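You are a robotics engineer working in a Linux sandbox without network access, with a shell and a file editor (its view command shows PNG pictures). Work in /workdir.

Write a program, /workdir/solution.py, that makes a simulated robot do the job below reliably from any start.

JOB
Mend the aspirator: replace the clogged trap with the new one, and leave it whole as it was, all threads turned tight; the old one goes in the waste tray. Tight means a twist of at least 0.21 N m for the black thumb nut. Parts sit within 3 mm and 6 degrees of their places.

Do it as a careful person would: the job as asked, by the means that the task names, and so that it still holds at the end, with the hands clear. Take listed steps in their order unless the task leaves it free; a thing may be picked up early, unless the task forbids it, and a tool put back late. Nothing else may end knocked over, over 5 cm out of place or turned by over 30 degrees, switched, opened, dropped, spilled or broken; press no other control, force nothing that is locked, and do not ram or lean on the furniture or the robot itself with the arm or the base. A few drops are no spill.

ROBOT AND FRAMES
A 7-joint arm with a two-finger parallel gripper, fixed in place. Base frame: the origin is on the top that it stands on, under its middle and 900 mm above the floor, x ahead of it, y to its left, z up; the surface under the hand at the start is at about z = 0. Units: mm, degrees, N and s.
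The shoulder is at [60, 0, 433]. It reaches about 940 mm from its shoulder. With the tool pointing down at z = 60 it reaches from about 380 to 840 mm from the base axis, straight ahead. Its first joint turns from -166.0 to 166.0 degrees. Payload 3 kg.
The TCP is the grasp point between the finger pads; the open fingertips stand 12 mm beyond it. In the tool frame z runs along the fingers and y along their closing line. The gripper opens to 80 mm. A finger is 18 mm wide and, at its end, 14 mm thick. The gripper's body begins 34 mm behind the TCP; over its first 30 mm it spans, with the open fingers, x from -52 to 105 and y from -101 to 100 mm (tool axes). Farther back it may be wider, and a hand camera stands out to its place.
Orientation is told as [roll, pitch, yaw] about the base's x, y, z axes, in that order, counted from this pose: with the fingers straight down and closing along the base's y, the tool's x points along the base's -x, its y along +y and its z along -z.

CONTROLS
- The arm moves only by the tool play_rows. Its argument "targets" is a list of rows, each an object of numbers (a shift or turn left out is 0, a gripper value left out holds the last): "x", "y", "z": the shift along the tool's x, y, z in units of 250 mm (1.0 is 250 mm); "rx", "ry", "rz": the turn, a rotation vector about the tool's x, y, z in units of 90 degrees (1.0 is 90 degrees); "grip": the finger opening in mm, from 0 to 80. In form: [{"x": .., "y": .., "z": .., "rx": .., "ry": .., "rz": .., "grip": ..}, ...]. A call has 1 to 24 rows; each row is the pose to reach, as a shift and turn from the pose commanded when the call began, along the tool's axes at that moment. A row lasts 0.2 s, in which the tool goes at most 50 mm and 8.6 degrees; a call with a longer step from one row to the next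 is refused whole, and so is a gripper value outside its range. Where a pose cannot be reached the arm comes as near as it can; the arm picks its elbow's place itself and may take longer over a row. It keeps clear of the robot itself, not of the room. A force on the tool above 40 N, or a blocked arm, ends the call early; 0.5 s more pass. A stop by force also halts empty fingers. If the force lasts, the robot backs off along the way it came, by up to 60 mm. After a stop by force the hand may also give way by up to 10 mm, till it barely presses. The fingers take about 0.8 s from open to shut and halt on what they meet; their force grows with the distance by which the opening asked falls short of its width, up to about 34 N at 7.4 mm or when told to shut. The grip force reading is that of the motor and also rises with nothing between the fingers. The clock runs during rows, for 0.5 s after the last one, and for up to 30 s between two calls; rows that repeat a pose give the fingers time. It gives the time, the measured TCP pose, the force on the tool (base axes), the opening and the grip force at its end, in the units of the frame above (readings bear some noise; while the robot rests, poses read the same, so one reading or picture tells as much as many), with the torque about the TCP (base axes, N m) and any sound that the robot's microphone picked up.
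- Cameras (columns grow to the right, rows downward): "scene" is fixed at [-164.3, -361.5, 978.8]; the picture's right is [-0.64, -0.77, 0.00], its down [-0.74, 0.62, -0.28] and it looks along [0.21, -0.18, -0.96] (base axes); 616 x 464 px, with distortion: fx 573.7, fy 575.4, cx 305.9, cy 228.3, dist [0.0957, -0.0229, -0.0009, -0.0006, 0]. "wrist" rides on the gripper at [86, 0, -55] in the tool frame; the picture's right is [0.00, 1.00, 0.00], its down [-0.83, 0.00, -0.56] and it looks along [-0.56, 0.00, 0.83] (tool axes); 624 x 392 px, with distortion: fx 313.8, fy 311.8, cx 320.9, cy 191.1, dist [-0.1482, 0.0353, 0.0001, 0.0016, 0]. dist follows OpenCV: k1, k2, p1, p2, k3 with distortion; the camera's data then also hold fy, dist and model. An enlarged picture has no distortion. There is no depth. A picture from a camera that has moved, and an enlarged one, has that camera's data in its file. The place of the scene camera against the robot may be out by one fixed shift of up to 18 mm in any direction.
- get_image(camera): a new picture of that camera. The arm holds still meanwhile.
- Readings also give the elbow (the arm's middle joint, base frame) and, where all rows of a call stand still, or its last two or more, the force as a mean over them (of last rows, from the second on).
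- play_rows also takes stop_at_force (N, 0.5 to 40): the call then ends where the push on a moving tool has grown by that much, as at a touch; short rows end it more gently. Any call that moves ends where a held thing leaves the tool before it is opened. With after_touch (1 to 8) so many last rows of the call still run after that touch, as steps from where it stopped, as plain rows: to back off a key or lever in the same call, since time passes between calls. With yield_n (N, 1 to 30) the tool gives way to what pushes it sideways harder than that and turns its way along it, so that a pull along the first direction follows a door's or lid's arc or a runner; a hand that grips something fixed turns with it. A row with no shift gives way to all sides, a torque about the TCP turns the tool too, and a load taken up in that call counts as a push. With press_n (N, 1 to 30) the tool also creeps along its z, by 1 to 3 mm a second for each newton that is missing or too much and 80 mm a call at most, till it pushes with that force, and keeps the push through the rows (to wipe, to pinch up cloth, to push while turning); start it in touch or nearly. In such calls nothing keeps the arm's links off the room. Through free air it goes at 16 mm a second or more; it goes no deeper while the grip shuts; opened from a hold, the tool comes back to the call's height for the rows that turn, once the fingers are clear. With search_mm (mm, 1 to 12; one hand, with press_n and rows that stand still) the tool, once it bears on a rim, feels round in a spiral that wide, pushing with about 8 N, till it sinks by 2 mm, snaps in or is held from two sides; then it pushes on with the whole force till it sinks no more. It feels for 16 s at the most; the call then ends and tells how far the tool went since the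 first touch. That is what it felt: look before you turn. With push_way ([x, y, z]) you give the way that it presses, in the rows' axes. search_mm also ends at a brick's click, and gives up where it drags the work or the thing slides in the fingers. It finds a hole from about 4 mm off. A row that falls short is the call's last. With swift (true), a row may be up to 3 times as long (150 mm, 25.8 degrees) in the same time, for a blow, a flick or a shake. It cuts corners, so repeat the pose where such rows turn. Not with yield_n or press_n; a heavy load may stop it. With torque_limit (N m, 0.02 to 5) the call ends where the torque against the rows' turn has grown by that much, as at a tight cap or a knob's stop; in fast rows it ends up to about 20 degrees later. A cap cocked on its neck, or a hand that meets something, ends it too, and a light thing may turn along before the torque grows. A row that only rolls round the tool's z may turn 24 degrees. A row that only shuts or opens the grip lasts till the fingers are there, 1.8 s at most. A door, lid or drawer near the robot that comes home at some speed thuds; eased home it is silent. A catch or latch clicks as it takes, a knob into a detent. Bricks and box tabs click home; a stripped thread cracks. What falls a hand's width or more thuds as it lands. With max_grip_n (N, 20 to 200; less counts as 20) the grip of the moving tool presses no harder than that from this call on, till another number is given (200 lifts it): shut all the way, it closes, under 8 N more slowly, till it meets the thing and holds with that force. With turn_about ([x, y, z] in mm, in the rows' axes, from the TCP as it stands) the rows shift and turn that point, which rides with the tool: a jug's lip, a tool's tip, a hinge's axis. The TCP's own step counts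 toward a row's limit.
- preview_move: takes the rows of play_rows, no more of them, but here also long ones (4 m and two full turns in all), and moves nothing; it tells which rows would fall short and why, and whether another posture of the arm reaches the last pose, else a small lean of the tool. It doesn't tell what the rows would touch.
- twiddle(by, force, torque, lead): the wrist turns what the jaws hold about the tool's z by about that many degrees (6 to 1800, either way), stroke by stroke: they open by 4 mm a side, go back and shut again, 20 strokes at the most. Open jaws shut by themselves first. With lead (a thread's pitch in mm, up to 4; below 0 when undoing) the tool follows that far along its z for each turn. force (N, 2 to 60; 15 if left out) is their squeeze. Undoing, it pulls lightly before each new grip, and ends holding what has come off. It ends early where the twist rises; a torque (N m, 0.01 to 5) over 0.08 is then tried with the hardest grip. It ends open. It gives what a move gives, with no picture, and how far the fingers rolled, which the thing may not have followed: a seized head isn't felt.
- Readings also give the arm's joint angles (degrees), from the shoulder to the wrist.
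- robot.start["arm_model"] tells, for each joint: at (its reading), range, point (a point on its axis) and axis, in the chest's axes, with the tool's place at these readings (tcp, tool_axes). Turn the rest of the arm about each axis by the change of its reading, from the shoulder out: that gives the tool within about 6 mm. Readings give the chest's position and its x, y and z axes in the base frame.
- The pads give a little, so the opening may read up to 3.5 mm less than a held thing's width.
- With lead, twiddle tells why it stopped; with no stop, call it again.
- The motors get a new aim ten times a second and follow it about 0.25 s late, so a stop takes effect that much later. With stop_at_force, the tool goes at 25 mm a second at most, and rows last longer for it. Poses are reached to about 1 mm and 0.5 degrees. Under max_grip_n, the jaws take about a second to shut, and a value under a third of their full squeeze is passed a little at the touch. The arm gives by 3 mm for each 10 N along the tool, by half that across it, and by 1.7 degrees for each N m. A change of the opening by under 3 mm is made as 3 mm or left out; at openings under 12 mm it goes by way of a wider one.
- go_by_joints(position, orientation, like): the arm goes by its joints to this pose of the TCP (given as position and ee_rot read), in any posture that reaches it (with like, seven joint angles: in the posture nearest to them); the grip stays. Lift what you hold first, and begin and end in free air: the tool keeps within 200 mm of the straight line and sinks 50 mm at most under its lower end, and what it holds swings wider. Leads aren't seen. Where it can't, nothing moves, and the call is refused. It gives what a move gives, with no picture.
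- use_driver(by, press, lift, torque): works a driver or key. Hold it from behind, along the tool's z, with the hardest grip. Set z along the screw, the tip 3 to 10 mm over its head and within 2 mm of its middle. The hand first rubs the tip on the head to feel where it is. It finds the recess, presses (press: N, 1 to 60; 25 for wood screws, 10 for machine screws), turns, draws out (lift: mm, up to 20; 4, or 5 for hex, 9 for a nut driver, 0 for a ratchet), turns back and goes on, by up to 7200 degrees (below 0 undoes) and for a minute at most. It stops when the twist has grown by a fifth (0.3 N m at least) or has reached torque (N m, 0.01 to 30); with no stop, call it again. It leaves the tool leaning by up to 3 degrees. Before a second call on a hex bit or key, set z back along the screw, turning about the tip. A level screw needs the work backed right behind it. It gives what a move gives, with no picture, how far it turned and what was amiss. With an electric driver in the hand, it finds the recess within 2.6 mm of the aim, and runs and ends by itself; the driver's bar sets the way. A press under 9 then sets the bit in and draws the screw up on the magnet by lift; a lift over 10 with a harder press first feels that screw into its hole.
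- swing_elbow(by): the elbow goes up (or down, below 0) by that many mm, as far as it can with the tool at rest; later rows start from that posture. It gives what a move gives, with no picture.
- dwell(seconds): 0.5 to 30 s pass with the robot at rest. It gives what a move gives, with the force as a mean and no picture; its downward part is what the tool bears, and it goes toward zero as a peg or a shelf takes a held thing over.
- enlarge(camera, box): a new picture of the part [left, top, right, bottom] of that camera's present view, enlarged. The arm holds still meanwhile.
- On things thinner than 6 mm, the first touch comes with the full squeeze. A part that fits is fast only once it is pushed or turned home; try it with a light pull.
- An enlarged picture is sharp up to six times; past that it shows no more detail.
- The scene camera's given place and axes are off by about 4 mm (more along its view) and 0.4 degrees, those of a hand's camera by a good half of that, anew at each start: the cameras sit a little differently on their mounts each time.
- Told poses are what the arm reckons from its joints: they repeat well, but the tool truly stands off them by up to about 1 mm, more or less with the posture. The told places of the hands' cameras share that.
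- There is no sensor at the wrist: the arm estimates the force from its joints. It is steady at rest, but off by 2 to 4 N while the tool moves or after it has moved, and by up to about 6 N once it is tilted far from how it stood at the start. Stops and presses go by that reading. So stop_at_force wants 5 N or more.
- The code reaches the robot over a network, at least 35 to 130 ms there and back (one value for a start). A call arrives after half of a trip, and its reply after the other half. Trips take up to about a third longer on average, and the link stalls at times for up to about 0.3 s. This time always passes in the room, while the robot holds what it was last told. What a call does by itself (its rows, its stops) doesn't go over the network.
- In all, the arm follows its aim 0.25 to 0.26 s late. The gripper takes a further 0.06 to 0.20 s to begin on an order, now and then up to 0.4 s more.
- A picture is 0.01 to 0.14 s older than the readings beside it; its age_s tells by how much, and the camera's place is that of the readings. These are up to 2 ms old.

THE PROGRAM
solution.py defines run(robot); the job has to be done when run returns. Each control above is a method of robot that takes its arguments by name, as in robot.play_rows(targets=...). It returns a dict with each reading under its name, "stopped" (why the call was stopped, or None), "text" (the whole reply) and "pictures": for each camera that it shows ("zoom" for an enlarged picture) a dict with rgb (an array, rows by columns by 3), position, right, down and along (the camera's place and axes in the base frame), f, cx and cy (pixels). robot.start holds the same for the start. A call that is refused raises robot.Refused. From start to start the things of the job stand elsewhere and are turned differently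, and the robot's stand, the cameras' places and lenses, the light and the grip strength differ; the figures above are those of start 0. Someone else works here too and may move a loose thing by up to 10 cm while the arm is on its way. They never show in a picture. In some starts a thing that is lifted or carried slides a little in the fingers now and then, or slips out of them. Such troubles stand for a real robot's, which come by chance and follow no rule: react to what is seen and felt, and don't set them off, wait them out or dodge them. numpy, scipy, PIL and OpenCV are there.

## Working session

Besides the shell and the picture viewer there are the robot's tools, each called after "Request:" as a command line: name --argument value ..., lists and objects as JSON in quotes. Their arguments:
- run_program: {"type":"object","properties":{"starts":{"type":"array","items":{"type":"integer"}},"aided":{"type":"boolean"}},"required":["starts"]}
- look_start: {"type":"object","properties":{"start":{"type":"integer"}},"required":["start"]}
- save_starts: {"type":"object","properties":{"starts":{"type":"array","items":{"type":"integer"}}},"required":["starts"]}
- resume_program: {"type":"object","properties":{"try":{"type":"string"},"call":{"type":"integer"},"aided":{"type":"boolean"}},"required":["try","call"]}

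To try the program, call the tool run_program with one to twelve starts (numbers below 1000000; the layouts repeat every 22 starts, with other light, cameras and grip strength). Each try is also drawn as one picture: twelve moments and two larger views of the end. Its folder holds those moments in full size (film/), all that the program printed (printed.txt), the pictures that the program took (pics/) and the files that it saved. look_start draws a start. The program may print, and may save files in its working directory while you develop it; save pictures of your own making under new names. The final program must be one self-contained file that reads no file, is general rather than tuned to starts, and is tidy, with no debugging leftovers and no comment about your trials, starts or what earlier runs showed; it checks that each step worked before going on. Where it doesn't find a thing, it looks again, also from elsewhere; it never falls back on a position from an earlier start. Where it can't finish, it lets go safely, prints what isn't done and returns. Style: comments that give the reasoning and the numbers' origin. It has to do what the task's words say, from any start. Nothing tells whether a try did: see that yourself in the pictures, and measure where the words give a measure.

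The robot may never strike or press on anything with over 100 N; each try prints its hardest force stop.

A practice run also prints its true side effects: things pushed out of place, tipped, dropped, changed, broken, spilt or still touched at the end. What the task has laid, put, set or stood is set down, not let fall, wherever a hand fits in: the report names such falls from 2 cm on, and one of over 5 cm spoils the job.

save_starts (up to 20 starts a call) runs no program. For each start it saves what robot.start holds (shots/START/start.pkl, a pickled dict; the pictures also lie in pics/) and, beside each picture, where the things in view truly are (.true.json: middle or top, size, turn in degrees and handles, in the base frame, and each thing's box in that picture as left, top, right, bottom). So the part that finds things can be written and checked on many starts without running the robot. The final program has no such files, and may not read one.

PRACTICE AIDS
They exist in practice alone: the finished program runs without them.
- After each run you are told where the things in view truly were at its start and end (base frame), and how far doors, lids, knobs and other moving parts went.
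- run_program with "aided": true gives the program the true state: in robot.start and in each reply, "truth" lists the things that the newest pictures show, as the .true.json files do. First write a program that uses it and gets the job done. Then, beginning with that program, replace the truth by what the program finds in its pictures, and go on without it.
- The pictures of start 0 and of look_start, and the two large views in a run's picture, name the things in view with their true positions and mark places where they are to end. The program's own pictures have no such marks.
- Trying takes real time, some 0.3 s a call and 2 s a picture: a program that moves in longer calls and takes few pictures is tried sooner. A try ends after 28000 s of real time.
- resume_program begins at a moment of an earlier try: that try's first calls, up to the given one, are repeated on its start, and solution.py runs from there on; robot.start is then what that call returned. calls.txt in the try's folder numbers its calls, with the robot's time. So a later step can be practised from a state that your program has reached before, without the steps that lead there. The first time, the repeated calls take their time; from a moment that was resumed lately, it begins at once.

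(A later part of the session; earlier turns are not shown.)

```bash
cd /workdir && cat src/c_vision.py
```

```text
# ------------------------------------------------------------------------------------ vision

class View:
    """A picture with its camera. mount corrects the told camera: a shift and a turn in its own
    axes. The fingers (hand: the tool's pose and the opening) and screens (shapes with their poses)
    hide what is behind them."""

    def __init__(self, picture, mount=np.zeros(6), hand=None, screens=()):
        self.picture, self.hand, self.screens = picture, hand, screens
        self.rgb = np.asarray(picture["rgb"], np.float32)
        self.focal = np.array([picture["f"], picture.get("fy", picture["f"])])
        self.centre = np.array([picture["cx"], picture["cy"]])
        self.dist = np.asarray(picture.get("dist", np.zeros(5)), float)
        self.size = np.array(self.rgb.shape[1::-1])
        self.fields = {}
        self.set_mount(mount)

    def set_mount(self, mount):
        axes = np.stack([self.picture[k] for k in ("right", "down", "along")], axis=1)
        self.camera = Pose(self.picture["position"], axes) @ Pose(mount[:3], turn(mount[3:]))

    def project(self, points):
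        q = self.camera.to_local(points)
        xy = q[..., :2] / np.maximum(q[..., 2:], 1.0)
        if self.dist.any():
            k1, k2, p1, p2, k3 = self.dist
            x, y = xy[..., 0], xy[..., 1]
            r2 = np.minimum(x * x + y * y, 2.0)  # the polynomial only holds inside the picture
            gain = 1 + r2 * (k1 + r2 * (k2 + r2 * k3))
            xy = np.stack([x * gain + 2 * p1 * x * y + p2 * (r2 + 2 * x * x),
                           y * gain + p1 * (r2 + 2 * y * y) + 2 * p2 * x * y], axis=-1)
        return np.where(q[..., 2:] > 1, xy * self.focal + self.centre, -1e3)

    def scale(self, point):
        """Pixels per mm at a point."""
        return self.focal[0] / max(self.camera.to_local(point)[2], 20.0)

    def shows(self, pixels, margin=2):
        return np.all((pixels >= margin) & (pixels <= self.size - 1 - margin), axis=-1)

    def read(self, image, pixels):
        """Nearest values of an image of this view; zero outside."""
        i = np.rint(np.clip(pixels, 0, self.size - 1)).astype(np.intp)
        values = image[i[..., 1], i[..., 0]]
        values[~self.shows(pixels)] = 0
        return values

    def colours(self, points):
        if "colour" not in self.fields:
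            self.fields["colour"] = cv2.GaussianBlur(self.rgb, (0, 0), 1.2)
        return self.read(self.fields["colour"], self.project(points))

    def edge_field(self, blur):
        """Edges as complex numbers: twice their direction as the angle, so that light-to-dark
        equals dark-to-light, and a length that saturates at 1 well above the picture's grain."""
        blur = max(0.8, round(blur * 2) / 2)
        if blur not in self.fields:
            smooth = cv2.GaussianBlur(self.rgb, (0, 0), blur)
            gx = cv2.Sobel(smooth, cv2.CV_32F, 1, 0, scale=0.125)
            gy = cv2.Sobel(smooth, cv2.CV_32F, 0, 1, scale=0.125)
            xx, yy, xy = (gx * gx).sum(2), (gy * gy).sum(2), (gx * gy).sum(2)
            grain = max(9 * np.percentile(xx + yy, 35), 2.0 / blur ** 2)
            self.fields[blur] = ((xx - yy + 2j * xy) / (xx + yy + grain)).astype(np.complex64)
        return self.fields[blur]

    def normals(self, points, tangents):
        """Pixels of outline points and the unit normals of the outline there."""
        pixels = self.project(points)
        along = unit(self.project(points + 0.1 * tangents) - pixels + 1e-9)
        return pixels, along[..., ::-1] * [1, -1]

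    def nearest_edges(self, pixels, normals, reach):
        """Along each normal the best edge within reach pixels, and how clear it is (0 to 1)."""
        if "sharp" not in self.fields:
            self.fields["sharp"] = cv2.GaussianBlur(self.rgb, (0, 0), 1.0)
        steps = np.arange(-reach - 2, reach + 3)
        path = (pixels[:, None] + steps[:, None] * normals[:, None]).astype(np.float32)
        line = cv2.remap(self.fields["sharp"], path[..., 0], path[..., 1], cv2.INTER_LINEAR,
                         borderMode=cv2.BORDER_REPLICATE)
        slope = np.linalg.norm(line[:, 2:] - line[:, :-2], axis=2)
        before, here, after = slope[:, :-2], slope[:, 1:-1], slope[:, 2:]
        peaks = np.where((here >= before) & (here >= after), here, 0)
        best = np.argmax(np.sqrt(peaks) * np.exp(-(steps[2:-2] / reach) ** 2), axis=1)
        a, b, c, peak = (v[np.arange(len(pixels)), best] for v in (before, here, after, peaks))
        offset = steps[2:-2][best] + np.clip(0.5 * (a - c) / np.minimum(a - 2 * b + c, -1e-6), -1, 1)
        return pixels + offset[:, None] * normals, peak / np.hypot(peak, 8.0)


def visible_outline(view, shape, pose):
    """Points and tangents (in the shape's frame) of the edges that nothing hides."""
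    eye = pose.to_local(view.camera.p)
    points, tangents = shape.outline(eye)
    sight = points[:, None] + np.r_[1.5:12:1.5, 12:90:3][:, None] * unit(eye - points)[:, None]
    hidden = shape.contains(sight)
    for screen, place in view.screens:
        hidden |= screen.contains(place.to_local(pose.to_world(sight)))
    if view.hand is not None:
        tool, opening = view.hand
        q = tool.to_local(pose.to_world(sight))
        out = np.abs(q[..., 1]) - opening / 2
        hidden |= (np.abs(q[..., 0]) < 11) & (q[..., 2] < 13) & (out > -1) & (out < 28)
    keep = ~hidden.any(axis=1) & view.shows(view.project(pose.to_world(points)), -20)
    return points[keep], tangents[keep]


def edge_match(view, points, tangents, shifts, blur):
    """For each shift of an outline, how well the picture's edges run along it (at most 1)."""
    if len(points) < 12:
        return np.zeros(len(shifts))
    normals = view.normals(points, tangents)[1]
    wanted = (normals[:, 0] - 1j * normals[:, 1]) ** 2
    found = view.read(view.edge_field(blur), view.project(points + shifts[:, None]))
    return (found * wanted.astype(np.complex64)).real.mean(axis=1)


def match(view, shape, pose):
    """The quality of a fit: the edge match at a blur of a quarter millimetre."""
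    points, tangents = visible_outline(view, shape, pose)
    return float(edge_match(view, pose.to_world(points), tangents @ pose.R.T, np.zeros((1, 3)),
                            0.25 * view.scale(pose.p))[0])


def nudged(pose, frame, move):
    """The pose shifted along and turned about the axes of frame."""
    spin = turn(frame.R @ move[3:])
    return Pose(frame.p + spin @ (pose.p - frame.p) + frame.R @ move[:3], spin @ pose.R)


def search(view, shape, pose, frame, spans, step, keep=1):
    """The best (match, pose) pairs on a lattice: shifts and turns of up to spans in frame."""
    shifts = lattice(spans[:3], step) @ frame.R.T
    found = []
    for spin in lattice(spans[3:], np.degrees(1.4 * step / max(shape.radius, shape.height))):
        trial = nudged(pose, frame, np.r_[0, 0, 0, spin])
        points, tangents = visible_outline(view, shape, trial)
        scores = edge_match(view, trial.to_world(points), tangents @ trial.R.T, shifts,
                            0.5 * step * view.scale(pose.p))
        found += [(scores[i], trial.shifted(shifts[i])) for i in np.argsort(-scores)[:keep]]
    return sorted(found, key=lambda f: -f[0])[:keep]


def refine(view, shape, pose, frame, play, reach=1.0):
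    """Pull the outline onto the nearest edges. play gives, for the six moves in frame, how far
    each may be expected to go (0: not at all)."""
    play = np.asarray(play, float)
    free = play > 0
    move = np.zeros(6)
    scale = view.scale(pose.p)
    for width in (reach, 0.6 * reach, 0.4 * reach):
        now = nudged(pose, frame, move)
        points, tangents = visible_outline(view, shape, now)
        if len(points) < 12:
            break
        pixels, normals = view.normals(now.to_world(points), tangents @ now.R.T)
        edges, clear = view.nearest_edges(pixels, normals, max(2, int(round(width * scale))))
        clear *= view.shows(pixels)

        def misfit(values):
            trial = np.zeros(6)
            trial[free] = values
            off = ((view.project(nudged(pose, frame, trial).to_world(points)) - edges) * normals).sum(1)
            tolerance = max(0.6, 0.25 * width * scale)
            return np.r_[clear * np.sign(off) * np.sqrt(np.log1p((off / tolerance) ** 2)), values / play[free]]

        move[free] = least_squares(misfit, move[free], max_nfev=12).x
    return nudged(pose, frame, move)


def fit(view, shape, pose, frame, spans, play, step=0.8):
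    """Search, then refine the few best finds: returns the pose and its quality."""
    fits = [refine(view, shape, start, frame, play, 1.3 * step)
            for _, start in search(view, shape, pose, frame, spans, step, keep=4)]
    qualities = [match(view, shape, f) for f in fits]
    return fits[int(np.argmax(qualities))], max(qualities)



def ramp(value, low, high):
    return np.clip((value - low) / (high - low), 0, 1)


def likeness(colour, rgb):
    """How much (0 to 1) pixels look like a named colour. Shares of the three channels are used,
    since the light's strength varies."""
    r, g, b = np.moveaxis(rgb / (rgb.sum(axis=-1, keepdims=True) + 10), -1, 0)
    if colour == "red":
        return ramp(r - g, 0.15, 0.3)
    if colour == "yellow":
        return ramp(g - b, 0.12, 0.24) * ramp(g - 0.65 * r, 0, 0.04)
    if colour == "brown":
        return ramp(r - b, 0.08, 0.16) * ramp(g - b, 0.03, 0.07) * ramp(0.85 * r - g, 0, 0.03)
    if colour == "blue":
        return ramp(b - g, 0.08, 0.16)
    return 1 - ramp(np.maximum(np.abs(r - g), np.abs(g - b)), 0.1, 0.2)  # black, steel, clear


def colour_match(view, shape, pose, colour):
    points = pose.to_world(shape.body)
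    seen = view.shows(view.project(points))
    return float(likeness(colour, view.colours(points[seen])).mean()) if seen.any() else 0.0


def find_board(view):
    """The board's frame, to about 20 mm, and how convincing it is (at most 3): the place and turn
    at which a light aspirator on a dark board has a red tray beside it."""
    def level(span, z):
        points = lattice([span, span, 0], 10) + z * UP
        return points.reshape(span // 5 + 1, -1, 3)

    def light(z):
        ratio = (view.colours(level(900, z)).sum(axis=-1) + 1) / (np.median(view.rgb.sum(axis=-1)) + 1)
        return np.clip(np.log(ratio) / 0.5, -1, 1) * view.shows(view.project(level(900, z)))

    def mean_over(image, mask):
        return cv2.filter2D(image.astype(np.float32), -1, np.float32(mask / mask.sum()),
                            borderType=cv2.BORDER_CONSTANT)

    top, ground = light(BASE_TOP), light(BOARD_TOP)
    red = likeness("red", view.colours(level(900, 25)))
    best = (-np.inf, None)
    for yaw in range(0, 360, 3):
        local = level(340, 0) @ rot_z(yaw)
        base = outside_box(local - BASE_MIDDLE, BASE_HALF)
        tray = outside_box(local - TRAY_PLACE, TRAY.half)
        bare = (outside_box(local, BOARD_HALF) < 0) & (base > 10) & (tray > 0)
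        score = mean_over(top, base < 0) - mean_over(ground, bare) + mean_over(red, tray < 0)
        if score.max() > best[0]:
            best = (score.max(), Pose(level(900, 0).reshape(-1, 3)[score.argmax()], rot_z(yaw)))
    return best[1], float(best[0])
```

```bash
cd /workdir && cat src/d_arm.py src/e_space.py
```

```text
# --------------------------------------------------------------------------------------- arm

DOWN = np.diag([-1.0, 1.0, -1.0])  # the tool's axes at roll, pitch and yaw 0
SHOULDER = np.array([60.0, 0.0, 433.0])
UPPER_ARM, FOREARM, WRIST_BACK, WRIST_ASIDE = 326.6, 392.8, 207.0, 88.0  # from the arm's model
# Shoulder to wrist. The elbow's stops are at 201 and 719; under about 250 the arm evades the
# near one by swinging its elbow over.
SPAN_MIN, SPAN_MAX = 250.0, 700.0
# The tool's yaw, counted from the arm's azimuth: the last joint's range less 14 degrees.
ROLL_MIN, ROLL_MAX = -105.0, 195.0


def azimuth(p):
    return heading(p - SHOULDER)


def attitude(yaw, pitch=0.0):
    """The tool pointing down, then pitched about the line along which the fingers close."""
    return rot_z(yaw) @ rot_y(pitch) @ DOWN


def yaw_and_tilt(tool):
    """The tool's yaw, unwrapped as the last joint has it, and the rotation vector that tilts it."""
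    back = -tool.R[:, 2]
    tilt = unit(np.cross(UP, back) + 1e-12) * angle_between(UP, back)
    yaw = heading((turn(-tilt) @ tool.R @ DOWN)[:, 0])
    middle = azimuth(tool.p) + (ROLL_MIN + ROLL_MAX) / 2
    return middle + wrap(yaw - middle), tilt


def wrist_span(tool):
    flange = tool.p - WRIST_BACK * tool.R[:, 2] - SHOULDER
    along = flange @ tool.R[:, 2]
    return float(np.hypot(np.sqrt(max(flange @ flange - along ** 2, 0)) - WRIST_ASIDE, along))


def reachable(tool):
    roll = yaw_and_tilt(tool)[0] - azimuth(tool.p)
    return SPAN_MIN <= wrist_span(tool) <= SPAN_MAX and ROLL_MIN <= roll <= ROLL_MAX


def swung(pose, vector, about):
    """The pose turned by a rotation vector about a point."""
    return Pose(about + turn(vector) @ (pose.p - about), turn(vector) @ pose.R)


def leaned(tool, about=None):
    """The pose, leaned in the arm's plane as little as brings the wrist within reach."""
    axis = rot_z(azimuth(tool.p))[:, 1] * (1 if wrist_span(tool) < SPAN_MIN else -1)
    for angle in np.arange(0, 50, 0.5):
        trial = swung(tool, angle * axis, tool.p if about is None else about)
        if SPAN_MIN <= wrist_span(trial) <= SPAN_MAX:
            break
    return trial


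def plain_posture(tool):
    """Joint angles with the elbow up in the arm's plane. The bent links add 14.6 degrees at the
    shoulder and 26.8 at the elbow."""
    yaw, tilt = yaw_and_tilt(tool)
    plane = rot_z(azimuth(tool.p))
    lean = float(tilt @ plane[:, 1])
    wrist = plane.T @ (tool.p - SHOULDER) + rot_y(lean) @ [-WRIST_ASIDE, 0, WRIST_BACK]

    def corner(a, b, opposite):
        return np.degrees(np.arccos(np.clip((a * a + b * b - opposite ** 2) / (2 * a * b), -1, 1)))

    span = np.linalg.norm(wrist)
    shoulder = angle_between(wrist, UP) - corner(UPPER_ARM, span, FOREARM) - 14.6
    elbow = 180 + 26.8 - corner(UPPER_ARM, FOREARM, span)
    return [azimuth(tool.p), float(shoulder), 0.0, float(elbow), 0.0,
            float(180 - shoulder - elbow + lean), azimuth(tool.p) - yaw]


class Arm:
    """Moves and pictures. tool is the measured pose; aim is the commanded one, from which the
    robot counts its rows."""

    def __init__(self, robot):
        self.robot = robot
        self.least_width = None  # while something is held: under this the jaws have lost it
        self.mount, self.screens = np.zeros(6), []
        self.note(robot.start)
        self.aim = self.tool
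        self.lens = robot.start["pictures"]["wrist"]
        self.lens_in_tool = self.tool.inverse() @ View(self.lens).camera

    def note(self, reply):
        self.reply, self.width = reply, reply["width"]
        turned = Rotation.from_euler("xyz", reply["ee_rot"], degrees=True).as_matrix()
        self.tool = Pose(reply["position"], turned @ DOWN)

    def check_hold(self):
        if self.least_width is not None and self.width < self.least_width:
            self.least_width = None
            raise Mishap("it slipped out of the fingers")

    def send(self, rows, end, **options):
        """Play rows that end at the pose end. Tells whether a touch that was felt for ended them."""
        self.note(self.robot.play_rows(targets=rows, **options))
        stopped = self.reply["stopped"]
        if not stopped:
            self.aim = end
        elif "on the row" in stopped and np.linalg.norm(end.p - self.aim.p) > 0.1:
            way = unit(end.p - self.aim.p)
            self.aim = self.aim.shifted(way * ((self.tool.p - self.aim.p) @ way))
        else:
            self.aim = self.tool
        self.check_hold()
        if stopped and not {"stop_at_force", "search_mm"} & options.keys():
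            raise Mishap(stopped)
        return bool(stopped)

    def play(self, poses, opening=None, **options):
        for first in range(0, len(poses), 18):  # 18 rows of 8 degrees stay under half a turn
            batch, rows = poses[first:first + 18], []
            for pose in batch:
                step = self.aim.inverse() @ pose
                values = np.r_[step.p / 250, turn_vector(step.R) / 90]
                rows.append(dict(zip(("x", "y", "z", "rx", "ry", "rz"), values.round(6).tolist())))
            if opening is not None:
                rows[0]["grip"] = float(opening)
            if self.send(rows, batch[-1], **options):
                return True
        return False

    def move(self, goal, step=40.0, opening=None, **options):
        """Go straight to a pose in rows of at most step mm, leaning where the reach calls for it."""
        start = self.aim
        (yaw0, tilt0), (yaw1, tilt1) = yaw_and_tilt(start), yaw_and_tilt(goal)
        count = int(max(np.linalg.norm(goal.p - start.p) / step, abs(yaw1 - yaw0) / 8)) + 1
        for count in range(count, count + 40):
            poses = [leaned(Pose(start.p + t * (goal.p - start.p),
                                 turn(tilt0 + t * (tilt1 - tilt0)) @ attitude(yaw0 + t * (yaw1 - yaw0))))
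                     for t in np.arange(1, count + 1) / count]
            if all(np.linalg.norm(turn_vector(a.R.T @ b.R)) < 8.3 for a, b in zip([start] + poses, poses)):
                break
        return self.play(poses, opening, **options)

    def rise(self, by, **options):
        return self.move(self.aim.raised(by), **options)

    def travel(self, goal, height, opening=None):
        """Up to a height, over, and down to the goal."""
        if apart(self.aim.p, goal.p) > 15 or angle_between(self.aim.R[:, 0], goal.R[:, 0]) > 15:
            if self.aim.p[2] < height - 1:
                self.rise(height - self.aim.p[2])
            self.move(Pose(at_height(goal.p, max(height, goal.p[2])), goal.R), opening=opening)
            self.straighten()
        if np.linalg.norm(self.aim.p - goal.p) > 0.01 or opening is not None:
            self.move(goal, opening=opening)

    def straighten(self):
        """If the elbow has swung far aside, bring it back: the arm reaches less from there."""
        if abs(self.reply["joint angles"][2]) < 45:
            return
        goal = self.aim
        self.rise(80)
        angles = Rotation.from_matrix(self.aim.R @ DOWN).as_euler("xyz", degrees=True)
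        try:
            self.note(self.robot.go_by_joints(position=self.aim.p.tolist(), orientation=angles.tolist(),
                                              like=plain_posture(self.aim)))
            self.aim = self.tool
        except self.robot.Refused:
            pass
        self.move(goal)

    def settle(self, goal):
        """Reach a pose to 0.4 mm. The joints stick by about 1 mm, so the tool closes in on a
        shrinking spiral. What error is then left is one in the aim as reckoned here."""
        self.move(goal, step=15)
        for _ in range(3):
            self.play([goal.shifted(rot_z(137.5 * k)[:, 0] * 0.3 * (6 - k)) for k in range(7)])
            error, twist = self.tool.p - goal.p, turn_vector(self.tool.R @ goal.R.T)
            if np.linalg.norm(error * [1, 1, 0.5]) < 0.4 and np.linalg.norm(twist) < 0.5:
                return
            if np.linalg.norm(error) > 8 or np.linalg.norm(twist) > 5:
                self.aim = self.tool
                raise Mishap("the arm did not get there")
            self.aim = Pose(goal.p + 0.6 * error, turn(0.6 * twist) @ goal.R)
        self.move(goal)

    def grip(self, opening, **options):
        self.send([{"grip": float(opening)}], self.aim, **options)

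    def roll(self, angle, opening=None, **options):
        """Set the jaws, then turn about the tool's axis, anticlockwise as seen from above."""
        count = int(np.ceil(abs(angle) / 23.9))
        rows = [] if opening is None else [{"grip": float(opening)}]
        rows += [{"rz": -angle / 90 * k / count} for k in range(1, count + 1)]
        self.send(rows, self.aim @ Pose(np.zeros(3), rot_z(-angle)), **options)

    def hand_view(self, picture):
        return View(picture, self.mount, (self.tool, self.width), self.screens)

    def look(self):
        return self.hand_view(self.robot.get_image(camera="wrist")["pictures"]["wrist"])

    def zoom(self, shape, pose, margin):
        """An enlarged picture of where a shape is expected, with margin mm round it."""
        view = View(self.lens)
        view.camera = self.tool @ self.lens_in_tool
        points = pose.to_world(shape.outline(pose.to_local(view.camera.p))[0])
        pixels = np.clip(view.project(points), 0, view.size)
        low, high = pixels.min(axis=0), pixels.max(axis=0)
        share = np.max((high - low + 2 * margin * view.scale(points.mean(axis=0))) / view.size)
        half = np.clip(share, 1 / 6, 0.99) * view.size / 2  # sharp up to six times
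        middle = np.clip((low + high) / 2, half, view.size - half)
        box = [int(v) for v in np.r_[middle - half, middle + half]]
        return self.hand_view(self.robot.enlarge(camera="wrist", box=box)["pictures"]["zoom"])

# ------------------------------------------------------------------------------- parts, room

class Part:
    """A loose thing. seat is the height of its foot in the stack; hold is the TCP's height over
    its foot when it is gripped, and width what the jaws then read. entry is how far over its seat
    it first meets the stack."""

    def __init__(self, name, shape, colour, seat=0.0, hold=0.0, width=0.0, entry=0.0, stud=0.0):
        self.name, self.shape, self.colour = name, shape, colour
        self.place, self.hold, self.width, self.entry = np.array([stud, 0.0, seat]), hold, width, entry
        self.opening = min(width + 18, 80.0)
        self.pose = None     # where it was last seen
        self.in_hand = None  # its pose in the tool's frame, while it is held
        self.last_grasp = None  # the tool's pose when it was last let go


class Block:
    """Something to keep clear of: a rounded rectangle, solid up to the height top."""

    def __init__(self, pose, half, corner, top):
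        self.pose, self.core, self.corner, self.top = pose, np.array(half) - corner, corner, top

    def distance(self, points):
        """Heights are known about three times as well as places, and count so much more."""
        beside = outside_box(self.pose.to_local(points), self.core) - self.corner
        return np.maximum(beside, 3 * (points[..., 2] - self.top))


def block_of(part):
    pose, shape = part.pose, part.shape
    return Block(pose, shape.half, shape.corner, pose.p[2] + shape.height)


def fixed_blocks(board):
    return [Block(board @ Pose(BASE_MIDDLE - [0, 5, 0]), BASE_HALF + [0, 5], 5, BASE_TOP),  # with its dial
            Block(board, [STUD_X + 8, 8], 8, STUD_TIP),
            Block(board, [30, 30], 30, HOUSING_RIM),
            Block(board @ Pose([0, 30, 0]), [12, 30], 12, 90),  # the hose
            Block(Pose([-50, 0, 0]), [200, 240], 0, 100)]  # the robot's own stand


def clearance(points, board, blocks):
    """The least distance of each set of points from the blocks and from the leaflet, whose foot is
    at least 155 mm behind the housing and which leans back by 0.4 of its height."""
    local = board.to_local(points)
    leaflet = 155 + 0.4 * local[..., 2] - local[..., 1]
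    return np.min([leaflet] + [block.distance(points) for block in blocks], axis=0).min(axis=-1)


def hand_points(opening):
    """The hand's underside in the tool's frame: fingers, body and camera."""
    fingers = [(x, side * (opening / 2 + out), z) for x in (-10, 10) for side in (-1, 1)
               for out, z in ((0, 12), (14, 12), (26, -10))]
    body = lattice([40, 100, 0], 20) - 34 * UP
    camera = lattice([25, 25, 0], 25) + [80, 0, -34]
    return np.vstack([fingers, body, camera])
```

```bash
cd /workdir && cat src/f_job.py | head -330
```

```text
# --------------------------------------------------------------------------------------- job

CLEAR_HEIGHT = NUT_SEAT + NUT.height + 22  # what travels keeps above this
GOOD_FIT = 0.5  # true fits score 0.6 to 0.95, chance ones up to about 0.35
# A stroke is 11 rows of 24 degrees, in the middle of the last joint's range.
STROKE, STROKE_START = 262.0, -86.0
TIGHT = 0.36  # N m: the 0.21 asked for and three times the noise of a mean of three readings


class Job:
    def __init__(self, robot):
        self.robot, self.arm = robot, Arm(robot)
        self.board = None
        self.held = None
        self.nuts = [Part("thumb nut", NUT, "black", NUT_SEAT, 15, 28, STUD_TIP - THREAD_START, side * STUD_X)
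                     for side in (-1, 1)]
        # The holds keep the fingertips 1.5 to 4 mm over whatever lies under them in the stack.
        self.bar = Part("clamp bar", BAR, "steel", BAR_SEAT, 13.5, 23.2, STUD_TIP - BAR_SEAT)
        self.dome = Part("dome", DOME, "clear", 103, 21, 57.6, 20)
        self.baffle = Part("baffle", BAFFLE, "blue", 91, 28, 25, 9)
        self.old_trap = Part("clogged trap", TRAP, "brown", 54.5, 61.5, 12, 45)
        self.new_trap = Part("new trap", TRAP, "yellow", 54.5, 61.5, 12, 45)
        self.tray = Part("waste tray", TRAY, "red")
        self.dome.opening = 80.0
        self.things = [*self.nuts, self.bar, self.dome, self.baffle, self.old_trap, self.new_trap, self.tray]
        self.steps = [("find the aspirator, the tray and the new trap", self.find_kit)]
        for part in (*self.nuts, self.bar, self.dome, self.baffle):
            self.add_step(f"take off the {part.name}", part, self.park)
        self.add_step("put the clogged trap in the tray", self.old_trap, self.discard)
        for part in (self.new_trap, self.baffle, self.dome, self.bar):
            self.add_step(f"fit the {part.name}", part, self.fit_in)
        for nut in self.nuts:
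            self.add_step("screw on the thumb nut", nut, self.screw_on)
        self.steps.append(("tighten the thumb nuts", self.tighten_both))

    def add_step(self, text, part, deliver):
        def step():
            if self.held is not part:
                self.take(part)
            deliver(part)
        self.steps.append((text, step))

    def do(self):
        """Each step is tried until it works, backing off after a mishap."""
        while self.steps:
            for attempt in range(6):
                try:
                    if attempt:
                        self.back_off()
                    self.steps[0][1]()
                    break
                except Mishap as mishap:
                    print(f"Trying again to {self.steps[0][0]}: {mishap}")
            else:
                raise Trouble("it went wrong six times")
            self.steps.pop(0)

    def back_off(self):
        if self.arm.least_width is None:
            self.held = None
            self.arm.grip(min(self.arm.width + 10, 80))
        self.arm.rise(max(0.0, self.travel_height() - self.arm.aim.p[2]), step=20)

    def withdraw(self):
        """Set down what is still held and take the hand away."""
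        try:
            if self.held is not None and self.arm.least_width is not None:
                self.back_off()
                self.park(self.held)
        except (Mishap, Trouble, self.robot.Refused) as problem:
            print(f"The {self.held.name} could not be set down: {problem}")
        try:
            self.arm.rise(max(0.0, 280 - self.arm.aim.p[2]))
        except (Mishap, self.robot.Refused) as problem:
            print(f"The hand could not be raised: {problem}")

    # ---- where things are

    def seat(self, part):
        return self.board @ Pose(part.place)

    def in_stack(self, part):
        return part.pose is not None and part.pose.p[2] > BASE_TOP

    def lying_about(self, but=None):
        return [thing for thing in self.things
                if thing.pose is not None and not self.in_stack(thing) and thing not in (but, self.held)]

    def blocks(self, but=None):
        return fixed_blocks(self.board) + [block_of(thing) for thing in self.things
                                           if thing.pose is not None and thing not in (but, self.held)]

    def travel_height(self):
        return CLEAR_HEIGHT + (12 if self.held is None else self.held.hold)

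    def go(self, goal, opening=None):
        self.arm.travel(goal, self.travel_height(), opening)

    def along_bar(self):
        """The yaw at which the hand fits between the studs, with the camera on the robot's side."""
        away = abs(wrap(self.board.yaw - azimuth(self.board.p))) < 90
        return self.board.yaw + (0 if away else 180)

    def find_kit(self):
        self.find_aspirator()
        self.calibrate()
        for part in (*self.nuts, self.bar, self.dome, self.baffle, self.old_trap):
            part.pose = self.seat(part)
        for thing in (self.new_trap, self.tray):
            self.search_for(thing)

    def find_aspirator(self):
        """The fixed camera tells roughly where it is; the hand camera has to confirm it. The arm
        may hide it from the fixed camera, so it moves aside for further looks."""
        for swing in (0, 35, -70, 105):
            if swing:
                side = azimuth(self.arm.aim.p) + swing
                side = float(np.clip(side, -120, 120))
                self.arm.move(Pose(at_height(SHOULDER, 450) + 450 * rot_z(side)[:, 0], attitude(side)))
            scene = View(self.robot.get_image(camera="scene")["pictures"]["scene"])
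            self.board, score = max(find_board(scene), find_board(self.arm.look()), key=lambda f: f[1])
            if score < 1.2:  # true finds score 1.6 to 2.3
                continue
            self.arm.travel(Pose(at_height(self.board.p, 290), attitude(self.along_bar())), 330, 80)
            self.board, quality = fit(self.arm.look(), CLAMP, self.board, self.board,
                                      [45, 45, 0, 0, 0, 7], [5, 5, 0, 0, 0, 3], 2.5)
            if quality > 0.4:
                return
        raise Trouble("the aspirator is not to be seen")

    def calibrate(self):
        """The hand camera sits some mm off its told place. Seen from several places and sides,
        the nuts give its true mount and the board's frame together."""
        sights = []
        for roll, aside, height in ((0, 0, 280), (-86, 40, 235), (0, 60, 235), (0, -60, 235),
                                    (88, -40, 235), (176, 0, 235)):
            yaw = azimuth(self.board.p) + roll
            self.arm.move(Pose(at_height(self.board.p, height) + aside * rot_z(yaw)[:, 1], attitude(yaw)))
            for nut in self.nuts:
                guess = self.seat(nut)
                view = self.arm.zoom(NUT, guess, 12)
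                pose, quality = fit(view, NUT, guess, guess, [9, 9, 0, 0, 0, 0], [3, 3, 3, 0, 0, 0])
                if quality > GOOD_FIT:
                    sights.append((view, nut.place + NUT.height * UP, view.project(pose.p + NUT.height * UP)))
        if len(sights) < 9:
            raise Mishap("the nuts were not seen clearly")

        def frame(values):
            return Pose([*values[6:8], 0], rot_z(values[8]))

        def misfit(values):
            errors = [values[:3] / 2.5, values[3:6] / 0.25]  # the mount's stated errors
            for view, top, pixel in sights:
                view.set_mount(values[:6])
                point = frame(values).to_world(top)
                errors.append((view.project(point) - pixel) / view.scale(point) / 0.2)
            return np.concatenate(errors)

        values = least_squares(misfit, np.r_[np.zeros(6), self.board.p[:2], self.board.yaw],
                               loss="soft_l1", f_scale=2).x
        self.arm.mount, self.board = values[:6], frame(values)
        self.arm.screens = [(HOUSING, self.board)]

    def scan(self, view, thing, around, radius):
        """The best (quality, pose) of a thing standing within radius of a point, in a wide picture.
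        The search goes by tiles, since the outline changes with the angle of view."""
        shape, turns = thing.shape, not isinstance(thing.shape, Round)
        others = [other.pose.p for other in self.lying_about(thing) if other is not self.tray]
        finds = []
        for offset in lattice([radius, radius, 0], 70):
            tile = Pose(at_height(around + self.board.R @ offset, BOARD_TOP), self.board.R)
            if (outside_box(self.board.to_local(tile.p), BOARD_HALF) > 60
                    or not view.shows(view.project(tile.p), -30)):
                continue
            for score, pose in search(view, shape, tile, tile, [36, 36, 0, 0, 0, 90 * turns], 3.0):
                if all(apart(pose.p, other) > 20 for other in others):
                    finds.append((score * colour_match(view, shape, pose, thing.colour), pose))
        best = (0.0, None)
        for _, pose in sorted(finds, key=lambda f: -f[0])[:3]:
            pose, quality = fit(view, shape, pose, pose, [3, 3, 0, 0, 0, 3 * turns], [3, 3, 0, 0, 0, 3 * turns], 1.5)
            quality *= ramp(colour_match(view, shape, pose, thing.colour), 0.2, 0.6)
            best = max(best, (quality, pose), key=lambda f: f[0])
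        return best

    def search_for(self, thing):
        """Look over the board, from its front and then from its ends, nearest places first."""
        last = TRAY_PLACE if thing is self.tray else -TRAY_PLACE
        last = last if thing.pose is None else self.board.to_local(thing.pose.p)
        places = sorted((-170, 0, 170), key=lambda x: abs(x - last[0]))
        for turned, y in ((90, -20), (0, 0), (180, 0)):
            for x in places:
                p = self.board.to_world([x, y, 270])
                yaw = yaw_and_tilt(Pose(p, attitude(self.board.yaw + turned)))[0]
                yaw = np.clip(yaw, azimuth(p) + ROLL_MIN, azimuth(p) + ROLL_MAX)
                self.go(Pose(p, attitude(yaw)), 80 if self.held is None else None)
                quality, pose = self.scan(self.arm.look(), thing, p, 210)
                if quality > GOOD_FIT:
                    thing.pose = pose
                    return
        raise Trouble(f"the {thing.name} is not to be seen")

    def glance(self):
        """Someone may have moved something: check what lies near the hand."""
        view = self.arm.look()
        for thing in self.lying_about():
            if apart(thing.pose.p, self.arm.tool.p) > 250 or thing is self.old_trap:
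                continue
            quality = fit(view, thing.shape, thing.pose, thing.pose, [3, 3, 0, 0, 0, 0], [3, 3, 0, 0, 0, 0], 1.5)[1]
            if quality < GOOD_FIT:
                quality, pose = self.scan(view, thing, thing.pose.p, 70)
                if quality > GOOD_FIT + 0.1:
                    thing.pose = pose

    def see(self, part, guess, span, upright=False):
        """A close look at a part within span mm of a guess. With upright, its place is known and
        its height is in question. Returns its pose, or None."""
        spin = 0 if isinstance(part.shape, Round) else 1
        spans = [1, 1, span, 0, 0, 0] if upright else [span, span, 0, 0, 0, 0.6 * span * spin]
        play = [0.3, 0.3, 3, 0, 0, spin] if upright else [3, 3, 0.3, 0, 0, 3 * spin]
        view = self.arm.zoom(part.shape, guess, span + 3)
        pose, quality = fit(view, part.shape, guess, guess, spans, play, 1.0)
        return pose if quality > GOOD_FIT else None

    # ---- taking

    def grasp_for(self, part):
        """The tool's pose to grip a part: in the stack along the bar, on the board with the most
        room, as upright as the reach allows and, if that does as well, as it was let go."""
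        p = part.pose.p + part.hold * UP
        if self.in_stack(part):
            return Pose(p, attitude(self.along_bar()))
        yaws = part.pose.yaw + (np.array([0, 180]) if part is self.bar else np.arange(0, 360, 10))
        wanted = self.arm.aim if part.last_grasp is None else part.last_grasp
        blocks, hand = self.blocks(part), hand_points(part.opening)
        best = (-np.inf, None)
        for yaw in yaws:
            for pitch in range(-44, 45, 4):
                tool = Pose(p + 9 * np.sin(np.radians(abs(pitch))) * UP * (part.hold < 20), attitude(yaw, pitch))
                if reachable(tool):
                    room = min(clearance(tool.to_world(hand), self.board, blocks), 12)
                    merit = room - 0.5 * abs(pitch) - 0.02 * angle_between(tool.R[:, 1], wanted.R[:, 1])
                    best = max(best, (merit, tool), key=lambda f: f[0])
        if best[1] is None:
            raise Trouble(f"the {part.name} is out of reach")
        return best[1]

    def take(self, part):
        if part in self.nuts and self.in_stack(part):
            return self.unscrew(part)
        arm, stacked = self.arm, self.in_stack(part)
        for _ in range(3):
            tool = self.grasp_for(part)
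            self.go(tool.raised(75), part.opening)
            pose = self.see(part, part.pose, 4, True) if stacked else self.see(part, part.pose, 12)
            if pose is not None or part is self.old_trap and stacked:
                break
            self.search_for(part)
        else:
            raise Mishap(f"the {part.name} is not seen from close by")
        if not stacked:
            part.pose, part.last_grasp = pose, tool
            tool = self.grasp_for(part)
        over = part.shape.height - part.hold + 18  # the fingertips 6 mm over its top
        self.go(tool.raised(over))
        arm.settle(tool.raised(over))
        if not stacked:
            pose = self.see(part, part.pose, 5)
            if pose is None or apart(pose.p, part.pose.p) > 2:
                raise Mishap(f"the {part.name} has moved")
        if arm.move(tool, step=5, stop_at_force=9):
            raise Mishap("the fingers met something")
        arm.settle(tool)
        self.close_on(part)
        if arm.rise(part.entry + 8 if stacked else 20, step=5, stop_at_force=20):
            raise Mishap(f"the {part.name} is stuck")

    def close_on(self, part):
        self.arm.grip(0)
        if abs(self.arm.width - part.width) > 3:
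            raise Mishap(f"the jaws read {self.arm.width:.0f} mm on the {part.name}")
        self.held, self.arm.least_width = part, part.width - 4.5
        part.in_hand = self.arm.tool.inverse() @ part.pose

    def let_go(self, part):
        """Open, and lift the fingers clear."""
        arm = self.arm
        part.pose, part.last_grasp = arm.tool @ part.in_hand, arm.aim
        self.held, arm.least_width = None, None
        arm.grip(part.opening)
        arm.rise(75, step=15)

    def measure_hold(self, part):
        """See how the part sits in the fingers. One picture tells its distance, and so its place
        across the fingers, only to about 0.7 mm, which the grasp itself tells better. So it is
        taken to have slid along the fingers at most, unless the picture clearly shows more."""
        tool, expected, long = self.arm.tool, self.arm.tool @ part.in_hand, part is self.bar
        view = self.arm.zoom(part.shape, expected, 9)
        pose, quality = fit(view, part.shape, expected, tool, [0, 0, 6, 0, 0, 0], [0, 1, 3, 0, 2 * long, long], 0.6)
        for slide, pitch, step in ((6, 8, 1.0), (14, 45, 1.6)):
            free, better = fit(view, part.shape, expected, tool, [slide, 0, slide, 0, pitch, 0],
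                               [3, 1, 3, 0.5, 3, long], step)
            if better > quality + 0.1:
                pose, quality = free, better
            if quality > GOOD_FIT:
                part.in_hand = tool.inverse() @ pose
                return True
        return False

    # ---- setting down

    def standing(self, part, target):
        """The tool's pose at which the held part just touches down on a target. Where the tool
        cannot hold it upright, it comes down on an edge and rocks flat when it is let go."""
        tool = target @ part.in_hand.inverse()
        tilt = yaw_and_tilt(tool)[1]
        excess = max(np.linalg.norm(tilt) - 12, 0)  # beyond this the camera would hang too low
        tool = leaned(swung(tool, -unit(tilt + 1e-9) * excess, tool.p), target.p)
        edges = (tool @ part.in_hand).to_world(part.shape.outline(1e3 * UP)[0])
        return tool.raised(target.p[2] - min(edges[:, 2].min(), (tool @ part.in_hand).p[2]))

    def set_down(self, part, target):
        """Stand the held part at a pose, by touch."""
        self.go(self.standing(part, target).raised(28))
        self.measure_hold(part)
        tool = self.standing(part, target)
        if self.arm.move(tool.raised(5), step=5, stop_at_force=8):
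            raise Mishap("something is in the way")
        lowest = min(tool.p[2], target.p[2] + part.hold) - 12
        if not self.arm.move(Pose(at_height(tool.p, lowest), tool.R), step=2.5, stop_at_force=7):
```

```bash
cd /workdir && cat src/f_job.py | tail -n +331
```

```text
            raise Mishap("nothing was felt under it")
        self.let_go(part)
        part.pose = Pose(at_height(part.pose.p, target.p[2]), rot_z(part.pose.yaw))

    def parking_place(self, part):
        """A free place on the board: with room for part and hand, near the aspirator, and away
        from the board's front edge, beyond which the table ends."""
        grasp = part.in_hand.inverse()
        if angle_between(-grasp.R[:, 2], UP) > 12:  # so far askew, it is left to rock flat
            grasp = Pose(part.hold * UP, attitude(yaw_and_tilt(grasp)[0]))
        points = np.vstack([rounded_box(part.shape.half, part.shape.corner, 0)[0][::2], [[0, 0, 0]]])
        hand = grasp.to_world(hand_points(part.opening))
        spots = self.board.to_world(lattice([*BOARD_HALF, 0], 10) + BOARD_TOP * UP)
        reach = np.linalg.norm((spots - SHOULDER)[:, :2], axis=1)
        spots = spots[(reach > 325) & (reach < 745)]
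        blocks, choices = self.blocks(), []
        for yaw in self.board.yaw + np.arange(0, 360, 30):
            plan = spots[:, None] + points @ rot_z(yaw).T
            local = self.board.to_local(plan)
            margin = -outside_box(local, BOARD_HALF).max(axis=1)
            room = np.minimum(clearance(plan, self.board, blocks) - 5, margin + 10)
            free = np.flatnonzero((room > 0) & (margin > 0))
            room = np.minimum(room[free], clearance(spots[free, None] + hand @ rot_z(yaw).T, self.board, blocks))
            swing = angle_between((rot_z(yaw) @ grasp.R)[:, 0], self.arm.aim.R[:, 0])
            merit = (8 * np.minimum(room, 18) - 0.3 * np.linalg.norm(spots[free] - self.board.p, axis=1)
                     + np.minimum(local[free, :, 1].min(axis=1) + 100, 0) - 0.1 * swing)
            choices += [(m, spots[i], yaw) for m, i, r in zip(merit, free, room) if r > 2]
        for _, spot, yaw in sorted(choices, key=lambda c: -c[0]):
            if reachable(Pose(spot, rot_z(yaw)) @ grasp):
                return Pose(spot, rot_z(yaw))
        raise Trouble(f"there is no room for the {part.name}")

    def park(self, part):
        self.measure_hold(part)
        for _ in range(3):
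            target = self.parking_place(part)
            tool = self.standing(part, target)
            self.go(Pose(at_height(tool.p, self.travel_height()), tool.R))
            before = [thing.pose for thing in self.lying_about()]
            self.glance()
            if before == [thing.pose for thing in self.lying_about()]:
                break
        self.set_down(part, target)

    def tray_spots(self):
        """Places in the tray with 8 mm of room round the trap, easiest to reach first."""
        spots = self.tray.pose.to_world(lattice([*(TRAY.half - 3 - TRAP.radius - 8), 0], 4))
        cost = [apart(p, self.tray.pose.p) + 5 * max(320 - apart(p, SHOULDER), apart(p, SHOULDER) - 740, 0)
                for p in spots]
        return spots[np.argsort(cost)]

    def discard(self, trap):
        self.measure_hold(trap)
        for _ in range(3):
            spot = at_height(self.tray_spots()[0], TRAY_FLOOR)
            yaw = azimuth(spot) - yaw_and_tilt(trap.in_hand.inverse())[0]
            target = Pose(spot, rot_z(yaw))
            self.go(self.standing(trap, target).raised(60))
            pose = self.see(self.tray, self.tray.pose, 12)
            if pose is None:
                self.search_for(self.tray)
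            else:
                moved, self.tray.pose = apart(pose.p, self.tray.pose.p), pose
                if moved < 5:
                    break
        else:
            raise Mishap("the tray is not seen from close by")
        self.set_down(trap, target)

    # ---- fitting

    def lower_onto(self, part, seat, yaw):
        """Bring the held part down into its seat, the tool at about this yaw. The part's own turn
        is free, except for the bar's."""
        arm = self.arm

        def tool():
            grasp = part.in_hand.inverse()
            spin = yaw - yaw_and_tilt(Pose(seat.p, seat.R) @ grasp)[0]
            return seat @ Pose(np.zeros(3), rot_z(180 * round(spin / 180) if part is self.bar else spin)) @ grasp

        self.measure_hold(part)
        if angle_between(-part.in_hand.R[:, 2], UP) > 5:  # a leaning hand would hit the studs
            self.park(part)
            self.take(part)
        self.go(tool().raised(part.entry + 14))
        if not self.measure_hold(part):
            raise Mishap(f"the {part.name} is not seen in the fingers")
        tool = tool()
        arm.settle(tool.raised(part.entry + 3))
        if part is self.bar:
            self.wiggle_down(tool)
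        arm.move(tool.raised(-6), step=2.5, stop_at_force=12)
        if arm.tool.p[2] - tool.p[2] > 2 and part is not self.bar:  # on a rim: feel for the hole
            arm.send([{}] * 3, arm.aim, press_n=10, search_mm=6)
        gap = arm.tool.p[2] - tool.p[2]
        if gap > 2:
            raise Mishap(f"the {part.name} stops {gap:.0f} mm over its seat")

    def wiggle_down(self, tool):
        """The bar's holes are close on the studs' shanks, which begin under the threads, 10 mm over
        its seat. Pushed there, the bar would catch at one end and tip; so it sinks slowly past
        that height while it circles and turns to and fro by about a millimetre."""
        arm = self.arm
        if arm.move(tool.raised(12), step=2.5, stop_at_force=6):
            raise Mishap("the clamp bar met the tip of a stud")
        sway = [min(1.0, k / 4, (36 - k) / 4) for k in range(1, 37)]
        arm.play([Pose(tool.raised(11.5 - k / 8).p + 1.2 * size * rot_z(55 * k)[:, 0],
                       rot_z(1.1 * size * np.sin(0.6 * k)) @ tool.R) for k, size in enumerate(sway)])

    def fit_in(self, part):
        seat = self.seat(part)
        self.lower_onto(part, seat, self.along_bar())
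        self.let_go(part)
        pose = self.see(part, seat, 5, True)
        if pose is None or abs(pose.p[2] - seat.p[2]) > 1.5:
            raise Mishap(f"the {part.name} is not home")
        part.pose = seat

    # ---- threads

    def over_nut(self, nut, roll):
        """Put the open fingers round a nut on its stud."""
        tool = Pose(nut.pose.p + nut.hold * UP, attitude(azimuth(nut.pose.p) + roll))
        self.go(tool.raised(20), nut.width + 12)
        self.arm.settle(tool.raised(20))
        if self.arm.move(tool, step=5, stop_at_force=9):
            raise Mishap("the fingers met something")
        self.arm.settle(tool)

    def follow_nut(self, nut):
        """See how high the nut between the open fingers stands, and go to that height."""
        pose = self.see(nut, nut.pose, 3, True)
        if pose is None:
            raise Mishap("the nut is not seen on its stud")
        nut.pose = Pose(at_height(self.seat(nut).p, pose.p[2]), nut.pose.R)
        self.arm.move(Pose(at_height(self.arm.aim.p, pose.p[2] + nut.hold), self.arm.aim.R))

    def stroke(self, nut, angle, squeeze=200):
        self.arm.roll(angle, 0, max_grip_n=squeeze)
        if abs(self.arm.width - nut.width) > 3:
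            raise Mishap(f"the jaws read {self.arm.width:.0f} mm on the nut")
        nut.pose = nut.pose.raised(angle / 360 * PITCH)

    def unscrew(self, nut):
        arm = self.arm
        self.over_nut(nut, STROKE_START)
        for _ in range(16):  # nine strokes bring it off
            self.follow_nut(nut)
            self.stroke(nut, STROKE)
            if nut.pose.p[2] > THREAD_START - 0.5:
                # A light pull: on its thread the nut holds the tool back by most of the way.
                self.close_on(nut)
                start, aim = arm.tool.p[2], arm.aim
                arm.rise(4.5, step=1.5)
                if arm.tool.p[2] - start > 2.8 and not arm.rise(nut.entry + 8, step=2.5, stop_at_force=10):
                    return
                arm.move(aim)
                self.held, arm.least_width = None, None
            arm.roll(-STROKE, nut.width + 12)
        raise Mishap("the nut does not come off")

    def screw_on(self, nut):
        """Set the nut on its stud and run it down to a third of a turn short of the bar."""
        arm = self.arm
        start = Pose(at_height(self.seat(nut).p, THREAD_START), self.board.R)
        self.lower_onto(nut, start, azimuth(start.p) + STROKE_START + STROKE)
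        arm.rise(0.7)
        nut.pose = start
        self.held, arm.least_width = None, None
        for _ in range(16):
            angle = min(STROKE, (nut.pose.p[2] - NUT_SEAT) / PITCH * 360 - 120)
            if angle < 30:
                arm.rise(40, step=15)
                return
            self.stroke(nut, -angle, 20)  # so softly held, it turns the fingers aside at 0.45 N m
            arm.roll(angle, nut.width + 12)
            self.follow_nut(nut)
        raise Mishap("the nut does not go down")

    def tighten(self, nut):
        """Turn in small steps until the twist is there. The reading has an offset that changes
        with the posture, so it is first taken over the same steps with open fingers."""
        arm, step = self.arm, 6.0
        for _ in range(4):
            self.over_nut(nut, STROKE_START + STROKE)
            self.follow_nut(nut)

            def twist():
                arm.roll(-step)
                return arm.reply["wrist_torque"][2]

            offset = np.mean([twist() for _ in range(7)][1:])
            arm.grip(0, max_grip_n=200)
            twists = []
            for _ in range(int(STROKE / step) - 7):
                twists.append(twist() - offset)
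                if len(twists) >= 3 and np.mean(twists[-3:]) > TIGHT and min(twists[-3:]) > 0.21:
                    arm.grip(nut.width + 12)
                    self.follow_nut(nut)
                    arm.rise(40, step=15)
                    if abs(nut.pose.p[2] - NUT_SEAT) > 2:
                        raise Trouble("a thumb nut is tight before the stack is closed")
                    return
            arm.grip(nut.width + 12)
        raise Mishap("the nut does not get tight")

    def tighten_both(self):
        """The one nut eases the other, so the first is tried again."""
        for nut in (self.nuts[1], self.nuts[0], self.nuts[1]):
            self.tighten(nut)


def run(robot):
    job = Job(robot)
    try:
        job.do()
    except (Trouble, robot.Refused) as problem:
        print(f"Stopped: {problem}. Not done: " + "; ".join(text for text, _ in job.steps) + ".")
    job.withdraw()
```

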